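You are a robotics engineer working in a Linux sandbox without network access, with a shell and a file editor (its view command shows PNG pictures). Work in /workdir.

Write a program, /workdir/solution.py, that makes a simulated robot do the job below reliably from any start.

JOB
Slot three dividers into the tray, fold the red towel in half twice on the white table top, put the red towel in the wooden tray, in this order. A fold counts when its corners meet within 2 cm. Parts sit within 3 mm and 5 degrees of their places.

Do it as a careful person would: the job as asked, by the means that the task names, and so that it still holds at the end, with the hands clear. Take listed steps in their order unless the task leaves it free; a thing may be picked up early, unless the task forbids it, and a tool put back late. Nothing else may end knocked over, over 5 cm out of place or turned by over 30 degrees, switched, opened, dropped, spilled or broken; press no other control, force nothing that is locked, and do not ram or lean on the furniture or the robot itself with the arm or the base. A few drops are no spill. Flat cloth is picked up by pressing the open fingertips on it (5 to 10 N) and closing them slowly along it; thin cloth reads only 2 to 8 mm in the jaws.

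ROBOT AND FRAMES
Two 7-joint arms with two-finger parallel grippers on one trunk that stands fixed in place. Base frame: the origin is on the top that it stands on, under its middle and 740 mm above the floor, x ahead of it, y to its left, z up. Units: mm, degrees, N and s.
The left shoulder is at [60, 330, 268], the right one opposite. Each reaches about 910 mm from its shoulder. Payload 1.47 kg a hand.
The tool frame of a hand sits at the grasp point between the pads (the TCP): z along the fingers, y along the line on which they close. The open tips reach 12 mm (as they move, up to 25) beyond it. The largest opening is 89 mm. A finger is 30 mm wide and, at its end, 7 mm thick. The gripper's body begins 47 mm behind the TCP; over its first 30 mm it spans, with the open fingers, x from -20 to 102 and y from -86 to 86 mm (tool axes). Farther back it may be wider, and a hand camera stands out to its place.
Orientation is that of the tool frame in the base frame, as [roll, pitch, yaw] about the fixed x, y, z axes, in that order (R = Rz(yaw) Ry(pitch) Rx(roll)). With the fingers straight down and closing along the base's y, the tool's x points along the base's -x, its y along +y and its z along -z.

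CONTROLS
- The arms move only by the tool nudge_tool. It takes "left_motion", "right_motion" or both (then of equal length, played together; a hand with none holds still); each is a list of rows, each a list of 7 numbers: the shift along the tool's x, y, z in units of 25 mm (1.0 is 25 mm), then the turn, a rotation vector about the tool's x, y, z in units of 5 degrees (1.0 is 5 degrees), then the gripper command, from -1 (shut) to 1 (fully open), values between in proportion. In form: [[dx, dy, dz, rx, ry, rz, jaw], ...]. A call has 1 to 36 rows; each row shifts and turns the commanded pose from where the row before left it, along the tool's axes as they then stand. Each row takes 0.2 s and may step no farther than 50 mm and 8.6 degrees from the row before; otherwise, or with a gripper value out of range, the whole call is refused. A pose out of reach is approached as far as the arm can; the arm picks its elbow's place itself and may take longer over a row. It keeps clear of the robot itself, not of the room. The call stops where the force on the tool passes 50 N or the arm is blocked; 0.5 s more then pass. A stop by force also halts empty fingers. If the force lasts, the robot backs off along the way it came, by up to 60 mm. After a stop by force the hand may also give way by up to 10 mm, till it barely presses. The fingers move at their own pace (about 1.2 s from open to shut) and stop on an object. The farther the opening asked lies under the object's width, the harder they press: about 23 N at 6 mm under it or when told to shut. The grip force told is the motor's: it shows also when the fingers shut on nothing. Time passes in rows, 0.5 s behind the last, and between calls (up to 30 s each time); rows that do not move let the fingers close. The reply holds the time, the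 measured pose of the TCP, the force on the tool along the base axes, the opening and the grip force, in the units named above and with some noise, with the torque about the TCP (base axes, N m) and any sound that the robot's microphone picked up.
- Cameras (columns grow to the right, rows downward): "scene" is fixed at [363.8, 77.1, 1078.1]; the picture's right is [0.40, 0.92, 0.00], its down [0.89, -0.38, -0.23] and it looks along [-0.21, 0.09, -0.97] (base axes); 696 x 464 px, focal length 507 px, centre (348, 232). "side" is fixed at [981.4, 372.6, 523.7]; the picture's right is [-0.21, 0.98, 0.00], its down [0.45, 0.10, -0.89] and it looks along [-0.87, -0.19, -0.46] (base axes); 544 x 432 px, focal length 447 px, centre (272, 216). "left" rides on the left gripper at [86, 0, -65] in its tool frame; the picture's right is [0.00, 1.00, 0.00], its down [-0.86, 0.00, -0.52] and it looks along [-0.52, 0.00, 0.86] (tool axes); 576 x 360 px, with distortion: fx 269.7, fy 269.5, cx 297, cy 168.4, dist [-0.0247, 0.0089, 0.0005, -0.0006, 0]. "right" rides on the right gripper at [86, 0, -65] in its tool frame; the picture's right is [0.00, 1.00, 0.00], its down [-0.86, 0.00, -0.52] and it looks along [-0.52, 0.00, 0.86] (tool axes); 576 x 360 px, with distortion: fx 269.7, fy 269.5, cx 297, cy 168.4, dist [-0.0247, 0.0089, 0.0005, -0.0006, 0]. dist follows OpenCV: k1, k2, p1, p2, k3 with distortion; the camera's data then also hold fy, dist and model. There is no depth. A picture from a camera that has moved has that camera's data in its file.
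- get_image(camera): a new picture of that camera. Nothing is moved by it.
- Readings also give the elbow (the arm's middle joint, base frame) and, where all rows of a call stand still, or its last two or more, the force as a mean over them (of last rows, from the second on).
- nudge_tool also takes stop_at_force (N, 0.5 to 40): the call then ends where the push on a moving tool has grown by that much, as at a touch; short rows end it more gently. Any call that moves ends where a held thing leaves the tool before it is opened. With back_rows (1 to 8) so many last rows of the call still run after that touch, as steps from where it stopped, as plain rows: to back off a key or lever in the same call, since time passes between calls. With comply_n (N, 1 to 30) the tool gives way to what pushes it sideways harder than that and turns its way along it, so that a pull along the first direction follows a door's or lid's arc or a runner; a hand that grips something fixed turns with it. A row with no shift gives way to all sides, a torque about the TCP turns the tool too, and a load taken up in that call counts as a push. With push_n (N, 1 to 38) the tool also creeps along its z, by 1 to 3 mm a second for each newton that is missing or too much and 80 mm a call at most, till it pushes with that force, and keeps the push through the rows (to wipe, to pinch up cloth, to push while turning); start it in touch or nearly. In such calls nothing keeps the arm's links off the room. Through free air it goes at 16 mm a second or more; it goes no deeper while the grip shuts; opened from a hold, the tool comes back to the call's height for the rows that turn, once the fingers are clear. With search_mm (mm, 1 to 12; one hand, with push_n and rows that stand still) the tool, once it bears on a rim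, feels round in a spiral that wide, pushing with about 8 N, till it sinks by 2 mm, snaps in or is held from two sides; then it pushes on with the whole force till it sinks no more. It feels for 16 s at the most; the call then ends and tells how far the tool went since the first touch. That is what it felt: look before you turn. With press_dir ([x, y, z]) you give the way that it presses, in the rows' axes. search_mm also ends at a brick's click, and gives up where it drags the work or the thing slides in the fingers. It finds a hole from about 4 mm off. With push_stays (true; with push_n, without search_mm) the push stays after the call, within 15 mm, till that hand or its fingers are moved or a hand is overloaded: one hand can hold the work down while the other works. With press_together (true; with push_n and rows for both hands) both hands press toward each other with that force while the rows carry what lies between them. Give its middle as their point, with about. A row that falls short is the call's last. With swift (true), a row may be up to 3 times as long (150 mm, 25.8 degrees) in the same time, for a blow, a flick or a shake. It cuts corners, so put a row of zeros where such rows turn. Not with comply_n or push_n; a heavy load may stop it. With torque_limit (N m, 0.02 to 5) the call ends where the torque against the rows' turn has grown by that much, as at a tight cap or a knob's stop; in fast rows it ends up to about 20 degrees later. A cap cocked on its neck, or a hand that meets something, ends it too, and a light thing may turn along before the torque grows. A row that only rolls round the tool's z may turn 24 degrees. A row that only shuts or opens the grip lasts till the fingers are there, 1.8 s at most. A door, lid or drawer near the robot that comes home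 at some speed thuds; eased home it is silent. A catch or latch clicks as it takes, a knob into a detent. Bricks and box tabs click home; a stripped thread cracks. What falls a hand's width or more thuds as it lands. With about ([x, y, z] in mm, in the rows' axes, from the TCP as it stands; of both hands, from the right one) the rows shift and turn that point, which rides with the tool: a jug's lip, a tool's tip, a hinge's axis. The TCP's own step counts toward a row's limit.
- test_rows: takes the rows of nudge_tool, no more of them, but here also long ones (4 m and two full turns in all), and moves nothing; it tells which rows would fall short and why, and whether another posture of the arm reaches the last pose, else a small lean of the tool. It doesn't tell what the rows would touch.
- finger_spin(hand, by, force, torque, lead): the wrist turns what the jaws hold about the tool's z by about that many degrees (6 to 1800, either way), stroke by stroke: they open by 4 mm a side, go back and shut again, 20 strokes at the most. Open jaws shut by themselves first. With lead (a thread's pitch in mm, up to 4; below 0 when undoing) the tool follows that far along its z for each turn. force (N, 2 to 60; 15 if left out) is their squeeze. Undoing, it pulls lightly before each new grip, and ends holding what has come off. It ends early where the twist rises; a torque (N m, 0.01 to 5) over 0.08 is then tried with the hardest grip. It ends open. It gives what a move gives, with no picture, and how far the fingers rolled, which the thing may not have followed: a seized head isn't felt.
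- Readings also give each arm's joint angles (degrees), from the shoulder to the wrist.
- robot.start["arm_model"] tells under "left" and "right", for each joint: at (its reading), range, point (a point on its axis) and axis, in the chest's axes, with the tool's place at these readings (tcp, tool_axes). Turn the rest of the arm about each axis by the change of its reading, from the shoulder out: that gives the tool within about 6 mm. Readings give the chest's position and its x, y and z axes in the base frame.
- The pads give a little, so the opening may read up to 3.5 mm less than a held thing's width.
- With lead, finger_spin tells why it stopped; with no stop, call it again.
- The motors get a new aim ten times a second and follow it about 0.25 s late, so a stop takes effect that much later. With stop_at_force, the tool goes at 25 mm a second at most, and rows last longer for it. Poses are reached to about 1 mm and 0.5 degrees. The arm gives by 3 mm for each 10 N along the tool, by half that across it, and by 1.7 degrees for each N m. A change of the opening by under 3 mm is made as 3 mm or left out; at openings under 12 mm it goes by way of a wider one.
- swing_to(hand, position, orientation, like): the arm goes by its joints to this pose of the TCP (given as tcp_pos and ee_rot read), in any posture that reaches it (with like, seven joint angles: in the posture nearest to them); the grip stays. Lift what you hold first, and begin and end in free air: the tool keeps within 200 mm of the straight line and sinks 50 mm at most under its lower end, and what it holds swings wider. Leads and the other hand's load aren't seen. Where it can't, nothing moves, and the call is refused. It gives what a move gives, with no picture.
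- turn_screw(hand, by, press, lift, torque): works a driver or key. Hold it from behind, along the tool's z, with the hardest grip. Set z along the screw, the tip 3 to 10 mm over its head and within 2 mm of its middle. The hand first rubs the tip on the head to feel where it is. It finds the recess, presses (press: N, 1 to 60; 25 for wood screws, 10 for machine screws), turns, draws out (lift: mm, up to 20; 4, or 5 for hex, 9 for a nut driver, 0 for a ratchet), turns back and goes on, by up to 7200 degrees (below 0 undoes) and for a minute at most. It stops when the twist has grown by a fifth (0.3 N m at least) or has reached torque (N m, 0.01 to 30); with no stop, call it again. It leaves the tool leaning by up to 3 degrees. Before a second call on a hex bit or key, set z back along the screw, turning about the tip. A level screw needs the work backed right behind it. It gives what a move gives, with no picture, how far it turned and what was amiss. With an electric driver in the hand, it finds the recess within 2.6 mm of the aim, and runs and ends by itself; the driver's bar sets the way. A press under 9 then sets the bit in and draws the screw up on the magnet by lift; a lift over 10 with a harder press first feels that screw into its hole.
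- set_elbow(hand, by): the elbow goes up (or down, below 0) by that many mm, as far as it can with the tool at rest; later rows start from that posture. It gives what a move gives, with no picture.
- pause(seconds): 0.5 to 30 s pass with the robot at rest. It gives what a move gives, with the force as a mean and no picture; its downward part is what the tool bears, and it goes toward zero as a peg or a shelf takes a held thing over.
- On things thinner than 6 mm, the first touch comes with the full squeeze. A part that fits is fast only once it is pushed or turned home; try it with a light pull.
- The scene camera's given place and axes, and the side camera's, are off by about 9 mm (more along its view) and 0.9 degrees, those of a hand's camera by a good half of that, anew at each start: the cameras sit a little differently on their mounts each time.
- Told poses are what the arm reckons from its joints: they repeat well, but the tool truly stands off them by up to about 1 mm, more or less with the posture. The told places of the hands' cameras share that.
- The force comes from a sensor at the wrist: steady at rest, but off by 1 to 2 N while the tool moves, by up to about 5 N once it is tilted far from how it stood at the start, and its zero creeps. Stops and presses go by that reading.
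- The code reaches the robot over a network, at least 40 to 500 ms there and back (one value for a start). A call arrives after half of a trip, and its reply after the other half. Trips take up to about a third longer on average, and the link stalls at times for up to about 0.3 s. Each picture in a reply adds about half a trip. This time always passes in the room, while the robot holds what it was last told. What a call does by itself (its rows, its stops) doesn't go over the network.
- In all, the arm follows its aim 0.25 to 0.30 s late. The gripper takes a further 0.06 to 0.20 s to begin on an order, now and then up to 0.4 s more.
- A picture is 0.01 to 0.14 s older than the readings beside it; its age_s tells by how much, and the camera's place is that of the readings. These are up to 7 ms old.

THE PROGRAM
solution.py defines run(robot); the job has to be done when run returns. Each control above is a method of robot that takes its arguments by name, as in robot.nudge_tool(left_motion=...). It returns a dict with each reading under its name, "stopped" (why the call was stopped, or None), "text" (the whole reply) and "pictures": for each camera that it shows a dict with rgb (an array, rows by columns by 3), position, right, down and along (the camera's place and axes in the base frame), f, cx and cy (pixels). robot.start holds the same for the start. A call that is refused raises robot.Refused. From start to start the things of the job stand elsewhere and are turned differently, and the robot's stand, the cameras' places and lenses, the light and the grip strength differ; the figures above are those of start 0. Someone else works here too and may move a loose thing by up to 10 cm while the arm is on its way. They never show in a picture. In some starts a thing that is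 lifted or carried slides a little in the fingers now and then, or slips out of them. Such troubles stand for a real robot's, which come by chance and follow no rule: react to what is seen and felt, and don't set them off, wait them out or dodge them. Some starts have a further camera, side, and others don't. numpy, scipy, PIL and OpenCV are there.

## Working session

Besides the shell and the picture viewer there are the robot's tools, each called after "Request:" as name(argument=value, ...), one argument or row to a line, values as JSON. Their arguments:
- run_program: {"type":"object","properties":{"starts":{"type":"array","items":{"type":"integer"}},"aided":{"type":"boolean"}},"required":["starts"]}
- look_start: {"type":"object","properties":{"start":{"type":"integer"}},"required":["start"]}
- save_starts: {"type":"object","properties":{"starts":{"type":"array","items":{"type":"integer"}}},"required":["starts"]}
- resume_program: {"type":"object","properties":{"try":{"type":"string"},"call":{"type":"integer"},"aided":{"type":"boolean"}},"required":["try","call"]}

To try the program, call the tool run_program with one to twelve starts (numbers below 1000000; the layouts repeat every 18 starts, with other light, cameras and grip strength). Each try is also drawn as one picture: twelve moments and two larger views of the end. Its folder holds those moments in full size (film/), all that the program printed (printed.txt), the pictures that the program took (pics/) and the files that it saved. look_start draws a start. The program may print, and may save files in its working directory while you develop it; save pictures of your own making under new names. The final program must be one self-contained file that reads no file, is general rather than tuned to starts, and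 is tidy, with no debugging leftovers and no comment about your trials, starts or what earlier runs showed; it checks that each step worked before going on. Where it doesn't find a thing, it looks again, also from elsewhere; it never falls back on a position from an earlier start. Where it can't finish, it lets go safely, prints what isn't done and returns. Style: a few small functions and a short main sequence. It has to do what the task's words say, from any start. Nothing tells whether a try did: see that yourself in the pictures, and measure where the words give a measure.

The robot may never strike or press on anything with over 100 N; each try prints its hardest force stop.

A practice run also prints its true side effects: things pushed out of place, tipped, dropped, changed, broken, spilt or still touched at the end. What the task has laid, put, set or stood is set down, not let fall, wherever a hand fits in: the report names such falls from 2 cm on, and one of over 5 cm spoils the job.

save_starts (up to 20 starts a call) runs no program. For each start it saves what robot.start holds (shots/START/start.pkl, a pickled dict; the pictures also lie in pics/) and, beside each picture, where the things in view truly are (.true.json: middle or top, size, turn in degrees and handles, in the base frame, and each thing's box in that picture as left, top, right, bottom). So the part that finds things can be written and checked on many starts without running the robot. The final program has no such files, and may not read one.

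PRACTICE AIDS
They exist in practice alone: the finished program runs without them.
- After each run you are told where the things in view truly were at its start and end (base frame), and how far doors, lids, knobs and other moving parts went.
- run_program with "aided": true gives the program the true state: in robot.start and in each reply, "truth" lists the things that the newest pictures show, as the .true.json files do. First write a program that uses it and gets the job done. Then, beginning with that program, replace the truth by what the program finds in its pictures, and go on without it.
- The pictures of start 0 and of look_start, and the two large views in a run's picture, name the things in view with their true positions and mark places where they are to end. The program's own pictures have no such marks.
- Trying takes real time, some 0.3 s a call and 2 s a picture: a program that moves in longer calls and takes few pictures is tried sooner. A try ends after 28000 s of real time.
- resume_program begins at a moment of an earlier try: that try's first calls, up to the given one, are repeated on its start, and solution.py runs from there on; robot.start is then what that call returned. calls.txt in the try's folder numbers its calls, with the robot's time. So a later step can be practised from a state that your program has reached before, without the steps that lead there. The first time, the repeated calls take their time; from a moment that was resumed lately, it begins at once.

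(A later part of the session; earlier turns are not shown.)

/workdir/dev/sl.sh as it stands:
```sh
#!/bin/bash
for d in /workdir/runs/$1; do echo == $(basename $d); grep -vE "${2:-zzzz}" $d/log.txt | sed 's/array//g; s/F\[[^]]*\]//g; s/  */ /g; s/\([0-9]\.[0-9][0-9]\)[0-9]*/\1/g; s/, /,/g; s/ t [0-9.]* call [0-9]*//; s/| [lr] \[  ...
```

View /workdir/view/a.png

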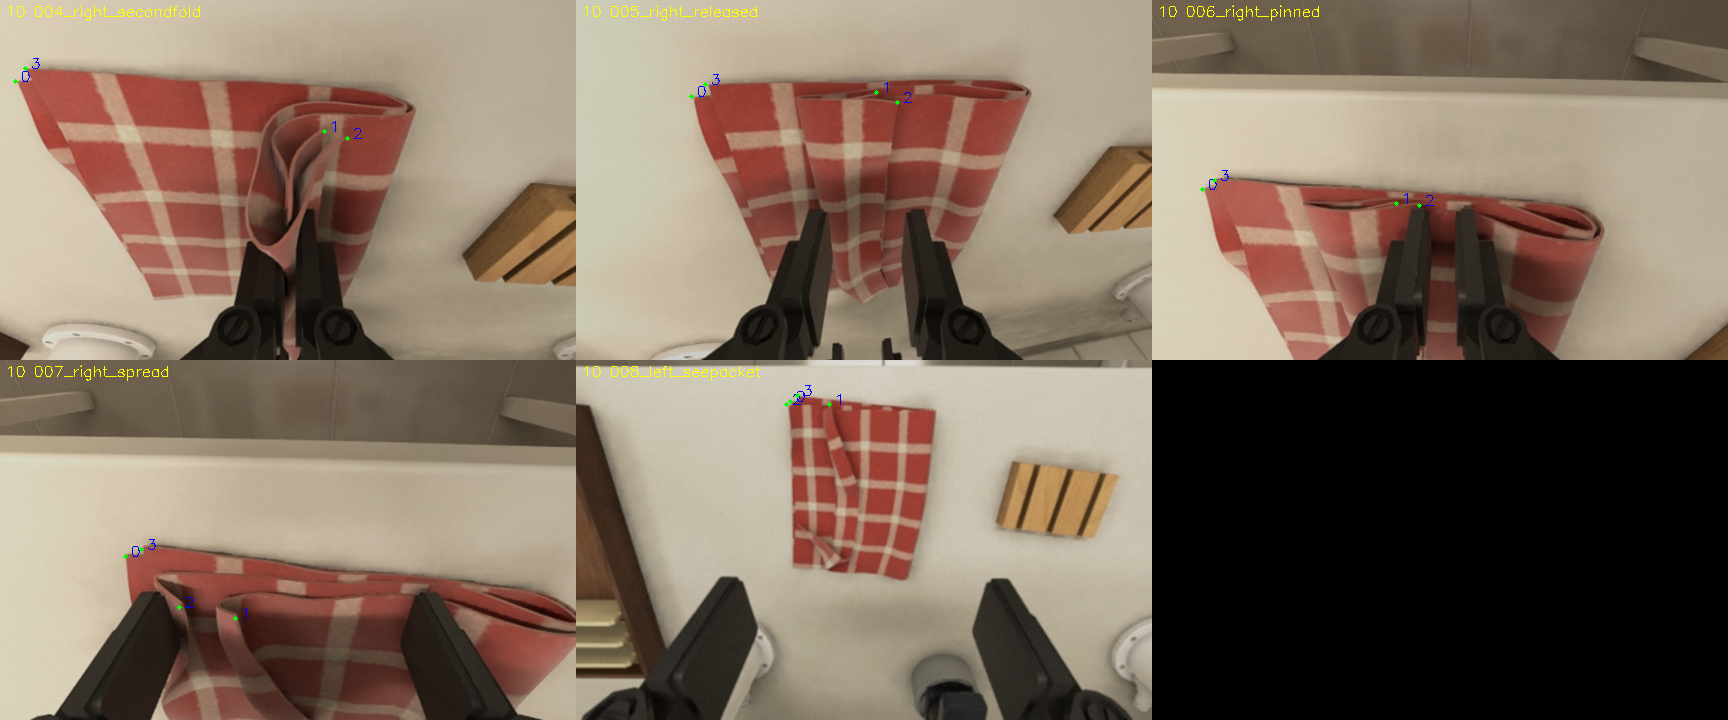

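```bash
cd /workdir; for n in 052 059 060 061 062 063 070 071 072 074 076 077 078 079 080 081 082 083; do d=$(ls -d runs/${n}*); echo "== $n $(grep -m1 '^VARIANT' $d/log.txt) $(grep -hE 'pinch2?\(rig, (spots|\{near: \[)' $d/solution.py | tail -1 | sed 's/^ *//' | cut -c1-130)"; grep -E "S (pinched|closed|again)|T #" $d/log.txt | sed -e 's/array//g; s/F\[[^]]*\]//g; s/  */ /g; s/ t [0-9.]* call [0-9]*//; s/, /,/g; s/#[0-9]* //; s/),0\.[0-9]*,/) /' | cut -c1-100 | uniq | head -9; done 2>/dev/null | head -170
```

```text
== 052  
 T start ([[428,111,1],[431,101,6],[437,117,4],[426,119,4]],0.26,23.0)
 T z2 ([[425,121,1],[426,118,6],[434,127,4],[423,128,4]],0.26,22.0)
 T z0 ([[423,143,1],[423,141,6],[431,151,4],[420,151,5]],0.26,21.0)
 T 1.5 ([[419,165,1],[421,168,6],[427,173,3],[415,172,4]],0.27,21.0)
 T 5 ([[418,186,1],[421,198,1],[425,195,6],[414,193,5]],0.27,20.0)
 T run ([[418,186,1],[421,198,1],[425,195,6],[414,193,5]],0.27,20.0)
== 059  need(pinch(rig, {near: [*inner, heading + 180], far: [*(inner + span * unit(heading)), heading]}, OPEN, 8), 'the fold was not caug
 T begin ([[415,-11,2],[416,312,1],[414,321,1],[415,-6,1]],0.51,9.0,'spread',332)
 T secondfold ([[415,-11,2],[416,312,1],[414,321,1],[415,-6,1]],0.51,9.0,'spread',332)
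 S pinched | l [ 215 154 46 -180 0 0] w3.6 | r [408 152 43 0 0 0] w3.9 
 T fourfold ([[406,187,51],[404,196,57],[401,194,32],[397,196,53]],0.07,211.0,'spread',25)
 T fold2 ([[410,148,1],[410,166,1],[403,188,1],[408,154,4]],0.28,17.0,'spread',40)
 T squareup ([[410,148,1],[410,166,1],[403,188,1],[408,154,4]],0.28,17.0,'spread',40)
 T squareup ([[407,172,1],[403,194,1],[395,211,1],[405,178,4]],0.29,16.0,'spread',40)
 T squareup ([[405,193,1],[399,216,1],[389,230,1],[402,198,3]],0.29,16.0,'spread',40)
 T pushed ([[405,188,1],[400,208,1],[387,219,1],[401,192,9]],0.28,16.0,'spread',35)
== 060 VARIANT 0 pinch(rig, {near: [216, yc, 180]}, 60, 8)
== 061 VARIANT 1 pinch(rig, {near: [216, yc, 180]}, 60, 8)
== 062 VARIANT 2 pinch(rig, {near: [216, yc, 180]}, 60, 8)
== 063 VARIANT 0 pinch(rig, {near: [216, yc, 180]}, 60, 8)
 S pinched | l [ 216 163 120 -180 0 0] w88.8 | r [371 162 42 90 0 0] w5.3 
 S pinched | l [ 215 163 44 -180 0 0] w1.7 | r [373 163 36 90 0 0] w5.3 
 T fourfold ([[400,142,74],[396,241,83],[400,235,71],[392,147,75]],0.17,203.0,'spread',99)
 T laid ([[420,60,1],[401,161,8],[413,154,1],[417,66,14]],0.26,48.0,'spread',103)
 T run ([[420,60,1],[400,165,5],[414,154,1],[417,64,15]],0.27,45.0,'spread',106)
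== 070  need(pinch(rig, {near: [*inner, heading + 180], far: [*(inner + span * unit(heading)), heading]}, OPEN, 8), 'the fold was not caug
 T secondfold ([[415,-11,2],[416,312,1],[414,321,1],[415,-6,1]],0.51,9.0,'spread',332)
 S pinched | l [ 218 16 44 -180 0 0] w6.4 | r [397 9 44 0 0 0] w5.9 
 T pinched ([[415,7,18],[424,280,1],[422,289,1],[413,8,14]],0.44,37.0,'spread',282)
 T secondfold ([[404,33,116],[409,184,1],[408,193,1],[402,34,113]],0.3,135.0,'spread',197)
 T secondfold ([[408,101,60],[409,184,1],[408,193,1],[406,102,56]],0.27,79.0,'spread',109)
 T laid ([[408,141,15],[410,185,1],[408,194,1],[407,140,12]],0.26,32.0,'spread',55)
 T off ([[408,183,17],[410,187,1],[408,194,1],[405,154,23]],0.26,23.0,'spread',45)
 T swept ([[409,185,14],[410,188,1],[408,194,1],[408,182,14]],0.27,20.0,'spread',17)
 T ironed ([[409,186,14],[410,189,1],[409,195,1],[406,182,45]],0.27,45.0,'spread',45)
== 071  need(pinch(rig, {near: [*inner, heading + 180], far: [*(inner + span * unit(heading)), heading]}, OPEN, 8), 'the fold was not caug
 T secondfold ([[415,-11,2],[416,312,1],[414,321,1],[415,-6,1]],0.51,9.0,'spread',332)
 S pinched | l [218 18 44 180 0 0] w5.9 | r [396 11 44 0 0 0] w9.2 
 T pinched ([[413,8,19],[415,289,1],[412,300,1],[411,13,14]],0.45,38.0,'spread',292)
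 T secondfold ([[404,32,117],[406,186,1],[403,197,1],[401,37,112]],0.29,137.0,'spread',201)
 T secondfold ([[404,104,60],[406,186,1],[403,197,1],[402,108,55]],0.27,79.0,'spread',110)
 T secondfold ([[404,104,60],[406,186,1],[403,197,1],[401,108,55]],0.27,79.0,'spread',110)
 T laid ([[403,144,15],[407,187,1],[404,197,1],[402,143,10]],0.26,33.0,'spread',54)
 T off ([[404,186,20],[407,187,1],[404,197,1],[400,157,23]],0.26,23.0,'spread',45)
 T swept ([[407,199,10],[409,193,1],[405,202,1],[404,214,14]],0.26,25.0,'spread',25)
== 072  need(pinch(rig, {near: [*inner, heading + 180], far: [*(inner + span * unit(heading)), heading]}, OPEN, 8), 'the fold was not caug
 T secondfold ([[415,-11,2],[416,312,1],[414,321,1],[415,-6,1]],0.51,9.0,'spread',332)
 S closed | l [219 33 28 180 0 0] w12.9 | r [380 33 30 0 -10 0] w10.9 
 S pinched | l [ 217 36 44 -180 0 0] w5.9 | r [378 32 44 0 -10 0] w10.1 
 T pinched ([[411,22,19],[413,309,1],[411,318,1],[411,28,11]],0.46,38.0,'spread',296)
 T secondfold ([[402,18,122],[403,169,1],[403,178,1],[347,-14,11]],0.33,137.0,'spread',200)
 T secondfold ([[397,85,56],[403,169,1],[403,178,1],[333,2,13]],0.29,79.0,'spread',189)
 T laid ([[391,126,12],[404,169,1],[403,178,1],[339,49,21]],0.26,38.0,'spread',145)
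 T off ([[398,162,14],[404,170,1],[403,178,1],[339,48,20]],0.26,37.0,'spread',146)
 T swept ([[400,164,7],[404,171,1],[403,178,1],[339,48,20]],0.26,37.0,'spread',146)
== 074  need(pinch(rig, {near: [*inner, heading + 180], far: [*(inner + span * unit(heading)), heading]}, OPEN, 8), 'the fold was not caug
 T secondfold ([[415,-11,2],[416,312,1],[414,321,1],[415,-6,1]],0.51,9.0,'spread',332)
 S closed | l [215 53 27 180 -1 1] w11.5 | r [390 53 28 0 0 0] w7.6 
 S pinched | l [ 214 56 46 -180 0 0] w11.5 | r [388 53 43 0 0 0] w5.3 
 T pinched ([[413,52,23],[412,309,1],[410,318,1],[412,53,24]],0.42,51.0,'spread',266)
 T secondfold ([[408,88,60],[424,193,1],[421,204,1],[406,89,60]],0.29,87.0,'spread',130)
 T secondfold ([[408,88,60],[424,193,1],[421,204,1],[406,89,60]],0.3,87.0,'spread',130)
 T laid ([[420,143,20],[425,200,1],[422,210,1],[419,144,20]],0.26,43.0,'spread',69)
 T off ([[418,155,25],[425,201,1],[422,210,1],[417,157,19]],0.26,37.0,'spread',60)
 T swept ([[418,208,18],[425,201,1],[422,211,1],[415,197,27]],0.26,27.0,'spread',30)
== 076  need(pinch(rig, {near: [*inner, heading + 180], far: [*(inner + span * unit(heading)), heading]}, OPEN, 8), 'the fold was not caug
 T secondfold ([[415,-11,2],[416,312,1],[414,321,1],[415,-6,1]],0.51,9.0,'spread',332)
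 S closed | l [213 36 27 180 0 1] w11.5 | r [375 37 29 0 -10 0] w12.9 
 S again | l [212 39 28 180 0 1] w10.4 | r [374 41 29 1 -10 0] w11.2 
 S again | l [ 212 41 27 -180 0 1] w5.9 | r [373 41 29 1 -10 0] w3.6 
 S pinched | l [212 42 44 180 0 0] w5.3 | r [372 39 44 0 -10 0] w3.6 
 T pinched ([[402,30,16],[414,314,1],[411,325,1],[405,31,13]],0.46,45.0,'spread',295)
 T secondfold ([[398,79,56],[425,189,1],[423,201,1],[401,80,54]],0.29,85.0,'spread',136)
 T secondfold ([[398,79,56],[425,189,1],[423,201,1],[401,80,53]],0.29,85.0,'spread',136)
 T laid ([[407,139,18],[425,196,1],[422,208,1],[410,138,16]],0.26,38.0,'spread',72)
== 077  need(pinch(rig, {near: [*inner, heading + 180], far: [*(inner + span * unit(heading)), heading]}, OPEN, 8), 'the fold was not caug
 T sideview ([[419,203,18],[425,195,1],[422,207,1],[418,159,21]],0.26,22.0,'spread',52)
 T swept ([[419,203,17],[425,195,1],[422,207,1],[417,161,23]],0.26,23.0,'spread',51)
 T lifted ([[419,203,17],[425,195,1],[422,207,1],[417,161,23]],0.26,23.0,'spread',51)
 T swept ([[419,203,17],[425,195,1],[423,207,1],[417,161,23]],0.26,23.0,'spread',51)
 T lifted ([[419,203,17],[425,195,1],[423,207,1],[417,161,23]],0.26,23.0,'spread',51)
 T swept ([[421,233,11],[427,223,1],[423,234,1],[415,218,28]],0.26,28.0,'spread',32)
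 T lifted ([[424,232,10],[428,224,1],[424,234,1],[423,210,24]],0.26,27.0,'spread',33)
 T sideview ([[424,232,10],[428,224,1],[424,234,1],[423,210,24]],0.26,27.0,'spread',33)
== 078  need(pinch(rig, {near: [*inner, heading + 180], far: [*(inner + span * unit(heading)), heading]}, OPEN, 8), 'the fold was not caug
 T spread ([[420,203,11],[428,192,1],[424,204,1],[420,170,24]],0.26,24.0,'spread',41)
 T lifted ([[421,203,11],[428,192,1],[424,204,1],[422,172,22]],0.26,22.0,'spread',38)
 T spread ([[420,203,11],[427,193,1],[424,204,1],[422,172,22]],0.26,22.0,'spread',38)
 T lifted ([[420,203,11],[427,193,1],[424,204,1],[422,172,22]],0.27,22.0,'spread',38)
 T sideview ([[420,203,11],[427,193,1],[424,204,1],[422,172,22]],0.27,22.0,'spread',38)
 T stow ([[420,203,11],[427,193,1],[424,204,1],[422,172,22]],0.27,22.0,'spread',38)
 S closed | l [320 103 29 178 0 2] w6.7 | r [ 320 -480 400 0 10 0] w29.7 
 S pinched | l [320 106 45 178 0 0] w6.4 | r [ 320 -480 400 0 10 0] w29.7 
 T spine ([[425,191,13],[430,181,1],[429,193,1],[424,167,18]],0.19,56.0,'spread',31)
== 079 VARIANT 0 need(pinch(rig, {near: [*inner, heading + 180], far: [*(inner + span * unit(heading)), heading]}, OPEN, 8), 'the fold was not caug
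 T secondfold ([[415,-11,2],[416,312,1],[414,321,1],[415,-6,1]],0.51,9.0,'spread',332)
 S closed | l [ 213 18 27 -180 0 2] w2.8 | r [374 19 28 1 -9 -1] w2.8 
 S pinched | l [211 21 44 180 0 0] w2.8 | r [373 18 43 0 -11 0] w2.8 
 T pinched ([[412,9,22],[416,307,1],[414,316,1],[409,19,20]],0.48,36.0,'spread',307)
 T secondfold ([[409,82,64],[408,202,1],[406,211,1],[406,91,61]],0.29,75.0,'spread',143)
 T secondfold ([[409,81,64],[408,202,1],[406,211,1],[406,91,61]],0.29,75.0,'spread',144)
 T laid ([[403,177,23],[410,202,1],[409,211,1],[401,183,15]],0.26,32.0,'spread',40)
 T off ([[403,213,18],[411,204,1],[409,212,1],[400,187,10]],0.26,27.0,'spread',28)
 T secondfold ([[403,213,18],[411,204,1],[409,212,1],[400,187,10]],0.26,27.0,'spread',28)
== 080  need(pinch(rig, {near: [*inner, heading + 180], far: [*(inner + span * unit(heading)), heading]}, OPEN, 8), 'the fold was not caug
 T mid ([[419,204,15],[425,195,1],[422,207,1],[421,185,13]],0.26,22.0,'spread',25)
 T lifted ([[419,203,17],[425,195,1],[422,207,1],[419,171,24]],0.26,24.0,'spread',42)
 T mid ([[420,206,12],[425,196,1],[422,207,1],[422,186,9]],0.26,22.0,'spread',22)
 T lifted ([[420,204,16],[425,196,1],[422,207,1],[420,174,23]],0.26,23.0,'spread',39)
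 T mid ([[420,206,9],[426,197,1],[423,207,1],[423,187,6]],0.26,22.0,'spread',20)
 T lifted ([[420,205,13],[426,196,1],[422,207,1],[421,176,22]],0.26,22.0,'spread',37)
 T mid ([[420,207,10],[426,197,1],[423,207,1],[419,188,22]],0.26,22.0,'spread',28)
 T lifted ([[419,252,11],[426,244,1],[421,253,1],[424,235,22]],0.26,24.0,'spread',27)
 T sideview ([[419,252,11],[426,244,1],[421,253,1],[424,235,22]],0.26,24.0,'spread',27)
== 081  need(pinch(rig, {near: [*inner, heading + 180], far: [*(inner + span * unit(heading)), heading]}, OPEN, 8), 'the fold was not caug
 T end ([[422,247,11],[429,239,1],[424,249,1],[421,225,24]],0.26,25.0,'spread',33)
 T lifted ([[422,247,11],[429,239,1],[424,249,1],[421,225,24]],0.26,25.0,'spread',33)
 T end ([[422,248,10],[429,240,1],[424,249,1],[422,235,22]],0.26,25.0,'spread',25)
 T lifted ([[422,248,10],[429,240,1],[424,249,1],[422,235,22]],0.26,25.0,'spread',25)
 T end ([[418,268,9],[425,261,1],[420,270,1],[421,257,21]],0.26,25.0,'spread',23)
 T lifted ([[418,268,9],[425,261,1],[420,270,1],[421,257,21]],0.26,25.0,'spread',23)
 T end ([[404,343,12],[412,339,1],[405,345,1],[411,331,24]],0.26,24.0,'spread',27)
 T lifted ([[403,343,10],[412,338,1],[404,345,1],[410,333,22]],0.26,23.0,'spread',24)
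 T pressed ([[404,343,3],[414,339,2],[405,345,1],[408,338,13]],0.26,23.0,'spread',14)
== 082 VARIANT 0 need(pinch(rig, {near: [*(end + [15, 15 * side]), 90 * side]}, 46, 7, (1, 0), 3.3), 'missed')
 T run ([[415,-11,2],[416,312,1],[414,321,1],[415,-6,1]],0.51,9.0,'spread',332)
 S closed | l [212 26 27 180 0 1] w3.6 | r [ 320 -480 400 0 10 0] w59.6 
 S pinched | l [ 212 28 45 -180 0 0] w3.6 | r [ 320 -480 400 0 10 0] w59.6 
 T before ([[349,-3,2],[414,304,1],[413,313,1],[352,1,1]],0.42,117.0,'spread',322)
 T low ([[349,-3,2],[414,304,1],[413,313,1],[352,1,1]],0.42,117.0,'spread',322)
 T under ([[333,9,3],[414,304,1],[413,313,1],[337,12,1]],0.41,118.0,'spread',314)
 T mid ([[332,10,3],[414,304,1],[413,313,1],[334,14,1]],0.41,117.0,'spread',313)
 T slid ([[334,17,9],[414,304,1],[413,313,1],[336,13,1]],0.41,117.0,'spread',309)
 T shut ([[344,9,9],[414,304,1],[413,313,1],[336,13,1]],0.41,117.0,'spread',311)
== 083  need(pinch(rig, {near: [*inner, heading + 180], far: [*(inner + span * unit(heading)), heading]}, OPEN, 8), 'the fold was not caug
 T lifted ([[421,234,11],[428,225,1],[423,236,1],[419,212,24]],0.26,25.0,'spread',33)
 T down ([[422,235,3],[429,226,2],[424,235,1],[422,233,4]],0.26,25.0,'spread',11)
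 T tent ([[421,225,7],[428,217,2],[423,226,1],[423,208,4]],0.25,25.0,'spread',18)
 T flat ([[421,236,3],[428,226,2],[424,236,1],[423,230,4]],0.26,24.0,'spread',12)
 T lifted ([[422,235,8],[428,225,1],[424,235,1],[425,221,20]],0.26,25.0,'spread',23)
 T down ([[422,235,2],[429,225,2],[424,235,1],[426,230,7]],0.26,25.0,'spread',12)
 T tent ([[421,228,8],[428,219,2],[423,228,1],[426,195,8]],0.25,24.0,'spread',33)
 T flat ([[423,235,3],[429,225,2],[425,235,1],[426,228,6]],0.26,24.0,'spread',11)
 T lifted ([[423,234,9],[429,225,1],[424,235,1],[425,220,19]],0.26,25.0,'spread',23)
```

```bash
cd /workdir; wc -l dev/*.py | tail -40; cat dev/tow.py
```

```text
   344 dev/tow3.py
   342 dev/tow4.py
   340 dev/tow5.py
   145 dev/tv.py
   136 dev/tv3.py
   145 dev/tv5.py
    88 dev/tv_old.py
    72 dev/vis0.py
    86 dev/vis1.py
    25 dev/x1.py
    37 dev/x10.py
    16 dev/x11.py
    20 dev/x12.py
    16 dev/x13.py
    19 dev/x14.py
     6 dev/x15.py
     9 dev/x16.py
    16 dev/x17.py
    28 dev/x18.py
    14 dev/x19.py
    19 dev/x2.py
     9 dev/x20.py
    42 dev/x21.py
    48 dev/x22.py
    23 dev/x3.py
    46 dev/x4.py
    14 dev/x5.py
    27 dev/x6.py
     7 dev/x7.py
    19 dev/x8.py
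    25 dev/x9.py
    31 dev/xf.py
    29 dev/xi.py
    23 dev/xl.py
    36 dev/xp.py
    60 dev/xr.py
    65 dev/xr2.py
    24 dev/xs.py
     8 dev/zz.py
  5338 total


# ---------------------------------------------------------------- handling the towel
# `side` is 1 where the tray stands on the left and -1 where it stands on the right.
P = dict(a=14, span=46, force=9, roll=0, most=8.5) #D
MIDDLE = 150.       # of the free part of the table, toward the tray


def abreast(x, middle, span, z, splay=85.):
    return {hand: [x, middle + SIDE[hand] * span / 2, z, SIDE[hand] * splay] for hand in HANDS}


def carry(rig, waypoints, step=14.):
    """Move the hands that hold the towel through waypoints."""
    for goals in waypoints:
        need(rig.move(goals, step) and all(map(rig.holds, goals)), 'the towel slipped or was out of reach')


def pinch(rig, spots, span, force, toward=(0., 0.), roll=0., most=OPEN):
    """Press open fingertips on the cloth and close them along it; `spots` gives x, y, heading and maybe pitch for each hand."""
    def at(z):
        return {hand: np.r_[spot[:2], z, np.r_[spot[2:], 0][:2], roll * np.dot(toward, unit(spot[2] + 90))] for hand, spot in spots.items()}

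    for hand in spots:
        rig.jaw[hand] = span
        rig.swing(hand, at(120)[hand])
    need(rig.move(at(48), 25), 'the hand did not reach the towel')
    rig.move(at(8), 4, stop_at_force=4)
    rig.grip(dict.fromkeys(spots, span), 4, push_n=force)
    if rig.grip(dict.fromkeys(spots, 0), 13, np.multiply(toward, span / 2 - 2), 1.3 * roll, push_n=force):
        rig.grip(dict.fromkeys(spots, 0), 3, push_n=force)
    show(rig, 'closed') #D
    for _ in range(3):
        jammed = [hand for hand in spots if rig.read(hand, 'gripper_width') > most]
        if jammed:
            rig.move({hand: rig.pose(hand) + [0, 0, 3, 0, 0, 0] for hand in jammed})
            rig.grip(dict.fromkeys(jammed, 23), 3, np.multiply(toward, 6))
            rig.grip(dict.fromkeys(jammed, 23), 3, push_n=force)
            rig.grip(dict.fromkeys(jammed, 0), 6, np.multiply(toward, -5), push_n=force)
            show(rig, 'again') #D
    rig.move({hand: np.r_[rig.pose(hand)[:2], pose[2:5]] for hand, pose in at(48).items()}, 8)
    show(rig, 'pinched') #D
    return all(map(rig.holds, spots))


def stretch(rig, middle, span, most, height):
    """Lift the towel with both hands and part them until it is taut; gives their distance."""
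    def pull():
        return (rig.read('right', 'wrist_force')[1] - rig.read('left', 'wrist_force')[1]) / 2

    carry(rig, [abreast(350, middle, span, height)], 25)
    slack = pull()
    while span < most and pull() < slack + .8:
        span += 6
        carry(rig, [abreast(350, middle, span, height)])
    show(rig, f'taut {span}') #D
    return span - 6


def find_towel(rig, side):
    """A point well inside the towel, wherever it lies."""
    near, far = HANDS[::side]
    for hand, spot in ((near, [400, 150 * side]), (near, [330, 520 * side]), (far, [400, -250 * side])):
        rig.park(OTHER[hand])
        try:
            outline = np.float32(towel_outline(rig.look(hand, spot, 450), 12))
        except Setback:
            continue
        spots = [p for p in grid(np.arange(0, 560, 10), np.arange(-700, 700, 10)).reshape(-1, 2) if np.linalg.norm(p - SHOULDER[near]) > 210]
        return max(spots, key=lambda p: cv2.pointPolygonTest(outline, p, True))
    raise Setback('the towel is not in view')


def take_up(rig, side):
    """Get the towel into one hand, from any state."""
    near, far = HANDS[::side]
    if len(rig.holders()) == 2:
        back = max(0, min(rig.pose(hand)[0] for hand in HANDS) - 320)
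        rig.move({hand: rig.pose(hand) - np.eye(6)[0] * back for hand in HANDS}, 20)
        rig.grip({far: OPEN})
    for hand in (far, near):
        rig.shift(hand, max(180, rig.pose(hand)[2]))
    if rig.holders():
        return
    xy = find_towel(rig, side)
    heading = bearing(xy - SHOULDER[near])
    rig.park(far)
    rig.swing(near, [*xy, 130, heading])
    for z in (52, 42):
        rig.grip({near: 50})
        rig.move({near: [*xy, z, heading]}, 15)
        rig.grip({near: 0})
        show(rig, 'heap') #D
        if rig.holds(near):
            return
    need(pinch(rig, {near: [*xy, heading]}, 70, 8), 'the towel was not caught')


def hang(rig, hand, axis, twisted=0.):
    carry(rig, [{hand: [*axis, 690, bearing(axis - SHOULDER[hand]) + twisted, 20]}], 30)


def take_lowest(rig, hand, axis, misses):
    """Take the lowest tip of the hanging towel between the pads; gives its height, or None."""
    def view(heading, height):
        rig.swing(hand, [*(axis + 170 * unit(heading)), height, heading, -60])
        return rig.picture(hand)

    headings, twists = SIDE[hand] * np.array([97, 76, 55]), np.roll([0, 65, -65, 30, -30], -2 * misses)
    hang(rig, OTHER[hand], axis, twists[0] * SIDE[hand])
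    pic = view(headings[1], 360)
    rays = hanging_tips(pic)
    if not len(rays):
        return None
    height = pic.position[2] + rays[0, 2] / np.linalg.norm(rays[0, :2]) * np.linalg.norm(axis - pic.position[:2])
    for i, widest in enumerate((33, 48, 48)):
        if i:
            hang(rig, OTHER[hand], axis, twists[i] * SIDE[hand])
            rig.call('pause', seconds=3.)
        found = lowest_tip([view(heading, np.clip(height + 75, 260, 500)) for heading in headings], axis)
        log('lowest', found) #D
        if found:
            tip, ahead = found[0], unit(headings)[0]
            widths = np.where((tip[0] + 340 * ahead < 570) & (tip[0] + 200 * ahead > 275), found[1], 99)
            if min(widths) < widest:
                break
    if not found:
        return None
    heading = headings[np.argmin(widths)]
    rig.move({hand: [*(tip[:2] + 90 * unit(heading)), tip[2] + 10, heading, -90]})
    rig.move({hand: [*(tip[:2] + 5 * unit(heading)), tip[2] + 10, heading, -90]}, 25)
    rig.grip({hand: 0})
    rig.shift(hand, tip[2] + 40, 20)
    show(rig, 'air') #D
    return tip[2] if rig.holds(hand) else None


def take_diagonal(rig, side, names):
    """Pass the towel from hand to hand by its lowest tip until two opposite corners are held; gives their distance."""
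    axis, misses = np.array([310, 70 * side]), 0
    for _ in range(8):
        need(rig.holders(), 'the towel slipped')
        holder = rig.holders()[0]
        helper = OTHER[holder]
        rig.grip({helper: OPEN})
        rig.park(helper)
        rig.shift(holder, max(250, rig.pose(holder)[2]))
        height = take_lowest(rig, helper, axis, misses)
        if height is None:
            misses += 1
            continue
        length = 690 - height
        log('length', length) #D
        if length > 485:
            return length - 12
        rig.move(abreast(340, axis[1], length - 20, 450), 30)
        rig.move({holder: [340, axis[1] + SIDE[holder] * .35 * length, 450 - .3 * length, 85 * SIDE[holder]],
                  helper: [340, axis[1] - SIDE[holder] * .35 * length, 450 + .3 * length, 85 * SIDE[helper]]}, 30)
        if rig.holds(helper):
            rig.grip({holder: OPEN})
            names.clear()
    raise Setback('two opposite corners were not caught')


def let_go(rig, hands, middle):
    rig.grip(dict.fromkeys(hands, 60))
    rig.move({hand: abreast(280, middle, 420, 260, 45)[hand] for hand in hands})


def take_corner(rig, hand, middle, end):
    """Pinch the trailing corner on one hand's side (`end`), with the pleat along its short edge; gives its name, or None."""
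    for opening, force, flaw in ((40, 7, 1.4), (46, 9, 1.7), (52, 10, 1.7)):
        corner = trailing_corner(rig.look(hand, [400, middle + 60 * SIDE[end]], 240, 0, 15), middle, SIDE[end])
        log('corner', corner) #D
        if corner.flaw > flaw:
            return None
        heading = wrap(corner.inward + 180 - 45 * SIDE[end])
        inset = np.array([20, 10 + opening / 2]) + .7 * max(0, corner.gap - 5)
        if pinch(rig, {hand: [*(corner.point - quadrant(heading) @ (inset * [1, SIDE[end]])), heading]}, opening, force):
            return corner.name


def take_edge(rig, side):
    """Get the towel from one hand into both, pinched flat at the ends of a short edge; gives the name of each hand's corner.

    Drawn onto the table by a diagonal, the towel trails its other two corners flat. Tips taken in the air are twisted, so they are given up.
    """
    middle, names = 140 * side, {}
    for _ in range(5):
        span = 425 if len(names) == 2 else take_diagonal(rig, side, names) if len(rig.holders()) < 2 else 524
        carry(rig, [abreast(350, middle, span - 34, 400)], 25)
        if len(names) == 2 and not variant(): #D
            span = stretch(rig, middle, 400, 480, 400) - 8 #D
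        truth(rig, 'diagonal') #D
        carry(rig, [abreast(x, middle, span, z) for x, z in ((545, 305), (300, 172), (195, 75))], 18)
        if names:
            # The far hand's corner ends on top, where corners 0 and 2 stay flat best.
            keeper = min(names, key=lambda hand: names[hand] % 2 == (SIDE[hand] == side))
            let_go(rig, [OTHER[keeper]], middle)
            name = take_corner(rig, OTHER[keeper], middle, keeper)
            if name is not None:
                return {OTHER[keeper]: name, keeper: name ^ 1}
        let_go(rig, HANDS, middle)
        names = {}
        for hand in HANDS[::side]:
            name = take_corner(rig, hand, middle, hand)
            if name is not None:
                names[hand] = name
            if rig.holders() == [hand]:
                x, y = rig.pose(hand)[:2]
                carry(rig, [{hand: [x - 50, y + 80 * SIDE[hand], 85, 85 * SIDE[hand]]}], 20)
            elif not rig.holds(hand):
                let_go(rig, [hand], middle)
        need(names, 'no corner lay free')
    raise Setback('a short edge was not caught')


def lay_out(rig, middle):
    """Lay the towel, held by a short edge, flat on the table by drawing it backward."""
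    carry(rig, [abreast(350, middle, 200, 200, 70)], 25)
    span = stretch(rig, middle, 246, 318, 480)
    need(span < 312, 'a long edge was taken for a short one')
    carry(rig, [abreast(550, middle, span, 462)], 20)
    rig.call('pause', seconds=1.5)
    truth(rig, 'curtain') #D
    carry(rig, [abreast(x, middle, span, z, 80) for x, z in ((545, 420), (190, 70))], 28)
    let_go(rig, HANDS, middle)


def front_end(rig, hand, pic, middle):
    """How far ahead the laid towel reaches, counting a part that hangs over the table's edge."""
    def front(pic):
        outline = towel_outline(pic)
        return outline[np.abs(outline[:, 1] - middle) < 25, 0].max(initial=0)

    x = front(pic)
    beyond = pick(pic.colour[0], pic.project(lifted(grid([x + 20], middle + np.arange(-60, 60, 10)), 0)))
    log('front', x, np.median(beyond)) #D
    if np.median(beyond) > -.4 or x > 490:
        return x
    seeming = np.clip(front(rig.look(hand, [x + 155, middle], 115, 0, -25)) - x, 0, 100)
    log('seeming', seeming) #D
    return x + 115 * seeming / (155 - seeming) - 7


def first_fold(rig, side, names):
    """Pinch the middles of both long edges, lift the towel so that its halves hang together, and lay it down."""
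    near, far = HANDS[::side]
    middle = MIDDLE * side
    rig.park(far)
    pic = rig.look(near, [460, middle], 450, 0, 14)
    outline = towel_outline(pic)
    across = outline[np.abs(outline[:, 0] - 400) < 20, 1].mean()
    ends = stripe_ends(pic, outline, np.array([front_end(rig, near, pic, across) - LONG / 2, across]))
    heading, width = bearing(ends['left'] - ends['right']) - 90, np.linalg.norm(ends['left'] - ends['right']) + 45
    log('ends', ends, heading, width) #D
    need(abs(width - SHORT) < 28 and abs(heading) < 15, 'the towel did not lie flat')
    spots = {hand: [*(end + unit(heading) * (4 if names[hand] > 1 else -4)), heading + 90 * SIDE[hand]] for hand, end in ends.items()}
    rig.swing(near, abreast(280, middle, 420, 260, 45)[near])
    need(pinch(rig, spots, 46, 8), 'the long edges were not caught')
    span = stretch(rig, middle, 265, 300, 270)
    carry(rig, [abreast(515, middle, span, 250)])
    rig.call('pause', seconds=2.)
    truth(rig, 'double') #D
    carry(rig, [abreast(x, middle, span, z) for x, z in ((295, 130), (220, 40))])
    let_go(rig, HANDS, middle)


def second_fold(rig, side):
    """Pinch both ends of the doubled towel's far edge and lay that edge on the near one."""
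    near, far = HANDS[::side]
    out, inset, pitch, tilt = {near: -1, far: 1}, {near: 8, far: 40}, {near: 0, far: -10}, {near: .5, far: 1}
    rig.park(far)
    outline = towel_outline(rig.look(near, [380, MIDDLE * side], 360), 3)
    centre, heading, size, filled = rectangle(outline)
    log('rect', centre, heading, size, filled) #D
    need(np.all(np.abs(size - [LONG / 2, SHORT + 5]) < [11, 18]) and filled > .95, 'the first fold was not true')
    ends = {hand: outer_corner(outline, np.diag([out[hand], -side])) for hand in out}
    spots = {hand: [*(ends[hand] + [-inset[hand] * out[hand], (P['a'] + P['span'] / 2) * side]), 90 - 90 * out[hand], pitch[hand]] for hand in out}
    need(pinch(rig, spots, P['span'], P['force'], (0, side), P['roll'], P['most']), 'the doubled edge was not caught')
    span, reach = rig.pose(far)[0] - rig.pose(near)[0], ends[far][0] - rig.pose(far)[0]
    bite = np.mean([(rig.pose(hand)[1] - ends[hand][1]) * side for hand in out])
    aim = {near: np.array([208., 190 * side]), far: np.array([208. + span, 190 * side])}

    def at(short, z, roll=0):
        return {hand: [*(aim[hand] - [0, short * side]), z, 90 - 90 * out[hand], pitch[hand], -roll * side * out[hand] * tilt[hand]] for hand in out}

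    carry(rig, [at(180, 95)])
    C = truth(rig, 'raised') #D
    if C is not None and np.sort(C[:, 2])[2] < 8: raise Setback('layer lost') #D
    carry(rig, [at(200, 162), at(162, 135), at(100, 85)])
    seen = {hand: outer_corner(towel_outline(rig.picture(hand)), np.diag([out[hand], side])) for hand in out}
    log('seen', seen, 'bite', bite) #D
    need(abs(seen[far][1] - aim[far][1]) < 60, 'the doubled towel did not lie flat')
    aim = {far: seen[far] - [reach, 0], near: np.array([seen[far][0] - reach - span, seen[near][1]])}
    carry(rig, [at(bite + 16, 58, 15), at(bite - 8, 38, 25)], 8)
    rig.grip(dict.fromkeys(HANDS, 30), 3)
    rig.move(at(bite - 12, 85, 10), 10)
    rig.move(at(90, 220))
    rig.park(far)


def see_packet(rig, hand, spot, z, heading=0.):
    """The twice folded towel as seen from above a spot."""
    pic = rig.look(hand, spot + 62 * unit(heading), 340, heading)
    centre, heading, size, filled = rectangle(towel_outline(pic, z))
    log('packet', centre, heading, size, filled) #D
    return pic, centre, heading, size


def smooth_corner(rig, side, name):
    """Stroke the edge that the fingers have turned back flat again; gives the folded towel's middle, heading and size."""
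    hand, centre = HANDS[::side][0], np.array([320, 125 * side])
    for inside, behind, tip in ((55, 64, 9), (12, 45, 7.5), (None, 0, 0)):
        pic, centre, heading, size = see_packet(rig, hand, centre, 6)
        ways = quadrant(heading) * [1, side]
        corner, short = corner_stack(pic, ways, name, 9)
        log('stack', corner, short) #D
        if inside is None or inside < 50 and short[1] < 8:
            return centre, heading, size
        rig.jaw[hand] = 0
        rig.swing(hand, [*(corner - ways @ [inside, behind]), 100, heading])
        rig.grip({hand: 0})
        for across, z, step in ((-behind, 25.5 + tip, 16), (40, 25.5 + tip, 8), (40, 80, 20)):
            rig.move({hand: [*(corner + ways @ [-inside, across]), z, heading]}, step)


def fold_towel(rig, side):
    """Fold the towel twice on the table; gives its middle, heading and size, and the name of the corner that lies on top."""
    take_up(rig, side)
    names = take_edge(rig, side)
    log('names', names) #D
    lay_out(rig, MIDDLE * side)
    first_fold(rig, side, names)
    second_fold(rig, side)
    top = names[HANDS[::side][1]]
    return *smooth_corner(rig, side, top), top


def stow_towel(rig, tray, centre, heading, size, name):
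    """Take the folded towel by the end that has no corners and draw it in over the tray's front, so that it trails flat."""
    side = int(np.sign(tray.middle[1]))
    hand, place, ahead = HANDS[::side][0], tray.middle - 52 * unit(tray.heading), heading_near(tray.heading, 0)
    spot, onward = centre - (size[0] / 2 - 38) * unit(heading), unit(heading)
    need(pinch(rig, {hand: [*spot, heading + 90 * side]}, 56, 10, onward), 'the folded towel was not caught')

    def at(x, z):
        return {hand: [*(place + x * unit(ahead)), z, ahead + 90 * side]}

    front = (tray.middle - place) @ unit(ahead) + 230
    carry(rig, [{hand: [*(spot + x * onward), z, heading + 90 * side]} for x, z in ((50, 130), (140, 250))])
    truth(rig, 'hanging') #D
    carry(rig, [{hand: [place[0] + front, 300 * side, 280, 90 * side]}, at(front, 280), at(front, 220)], 20)
    carry(rig, [at(92, 165), at(17, 100), at(-38, 48)], 12)
    rig.move(at(-38, 25), 4, stop_at_force=3)
    truth(rig, 'laid') #D
    rig.grip({hand: 56}, 10, -24 * unit(ahead), push_n=4)
    rig.shift(hand, 130, 14)
    pic, centre, heading, size = see_packet(rig, hand, place, 12, 90 * side)
    log('stack', *corner_stack(pic, quadrant(heading) * [1, side], name, 15)) #D
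```

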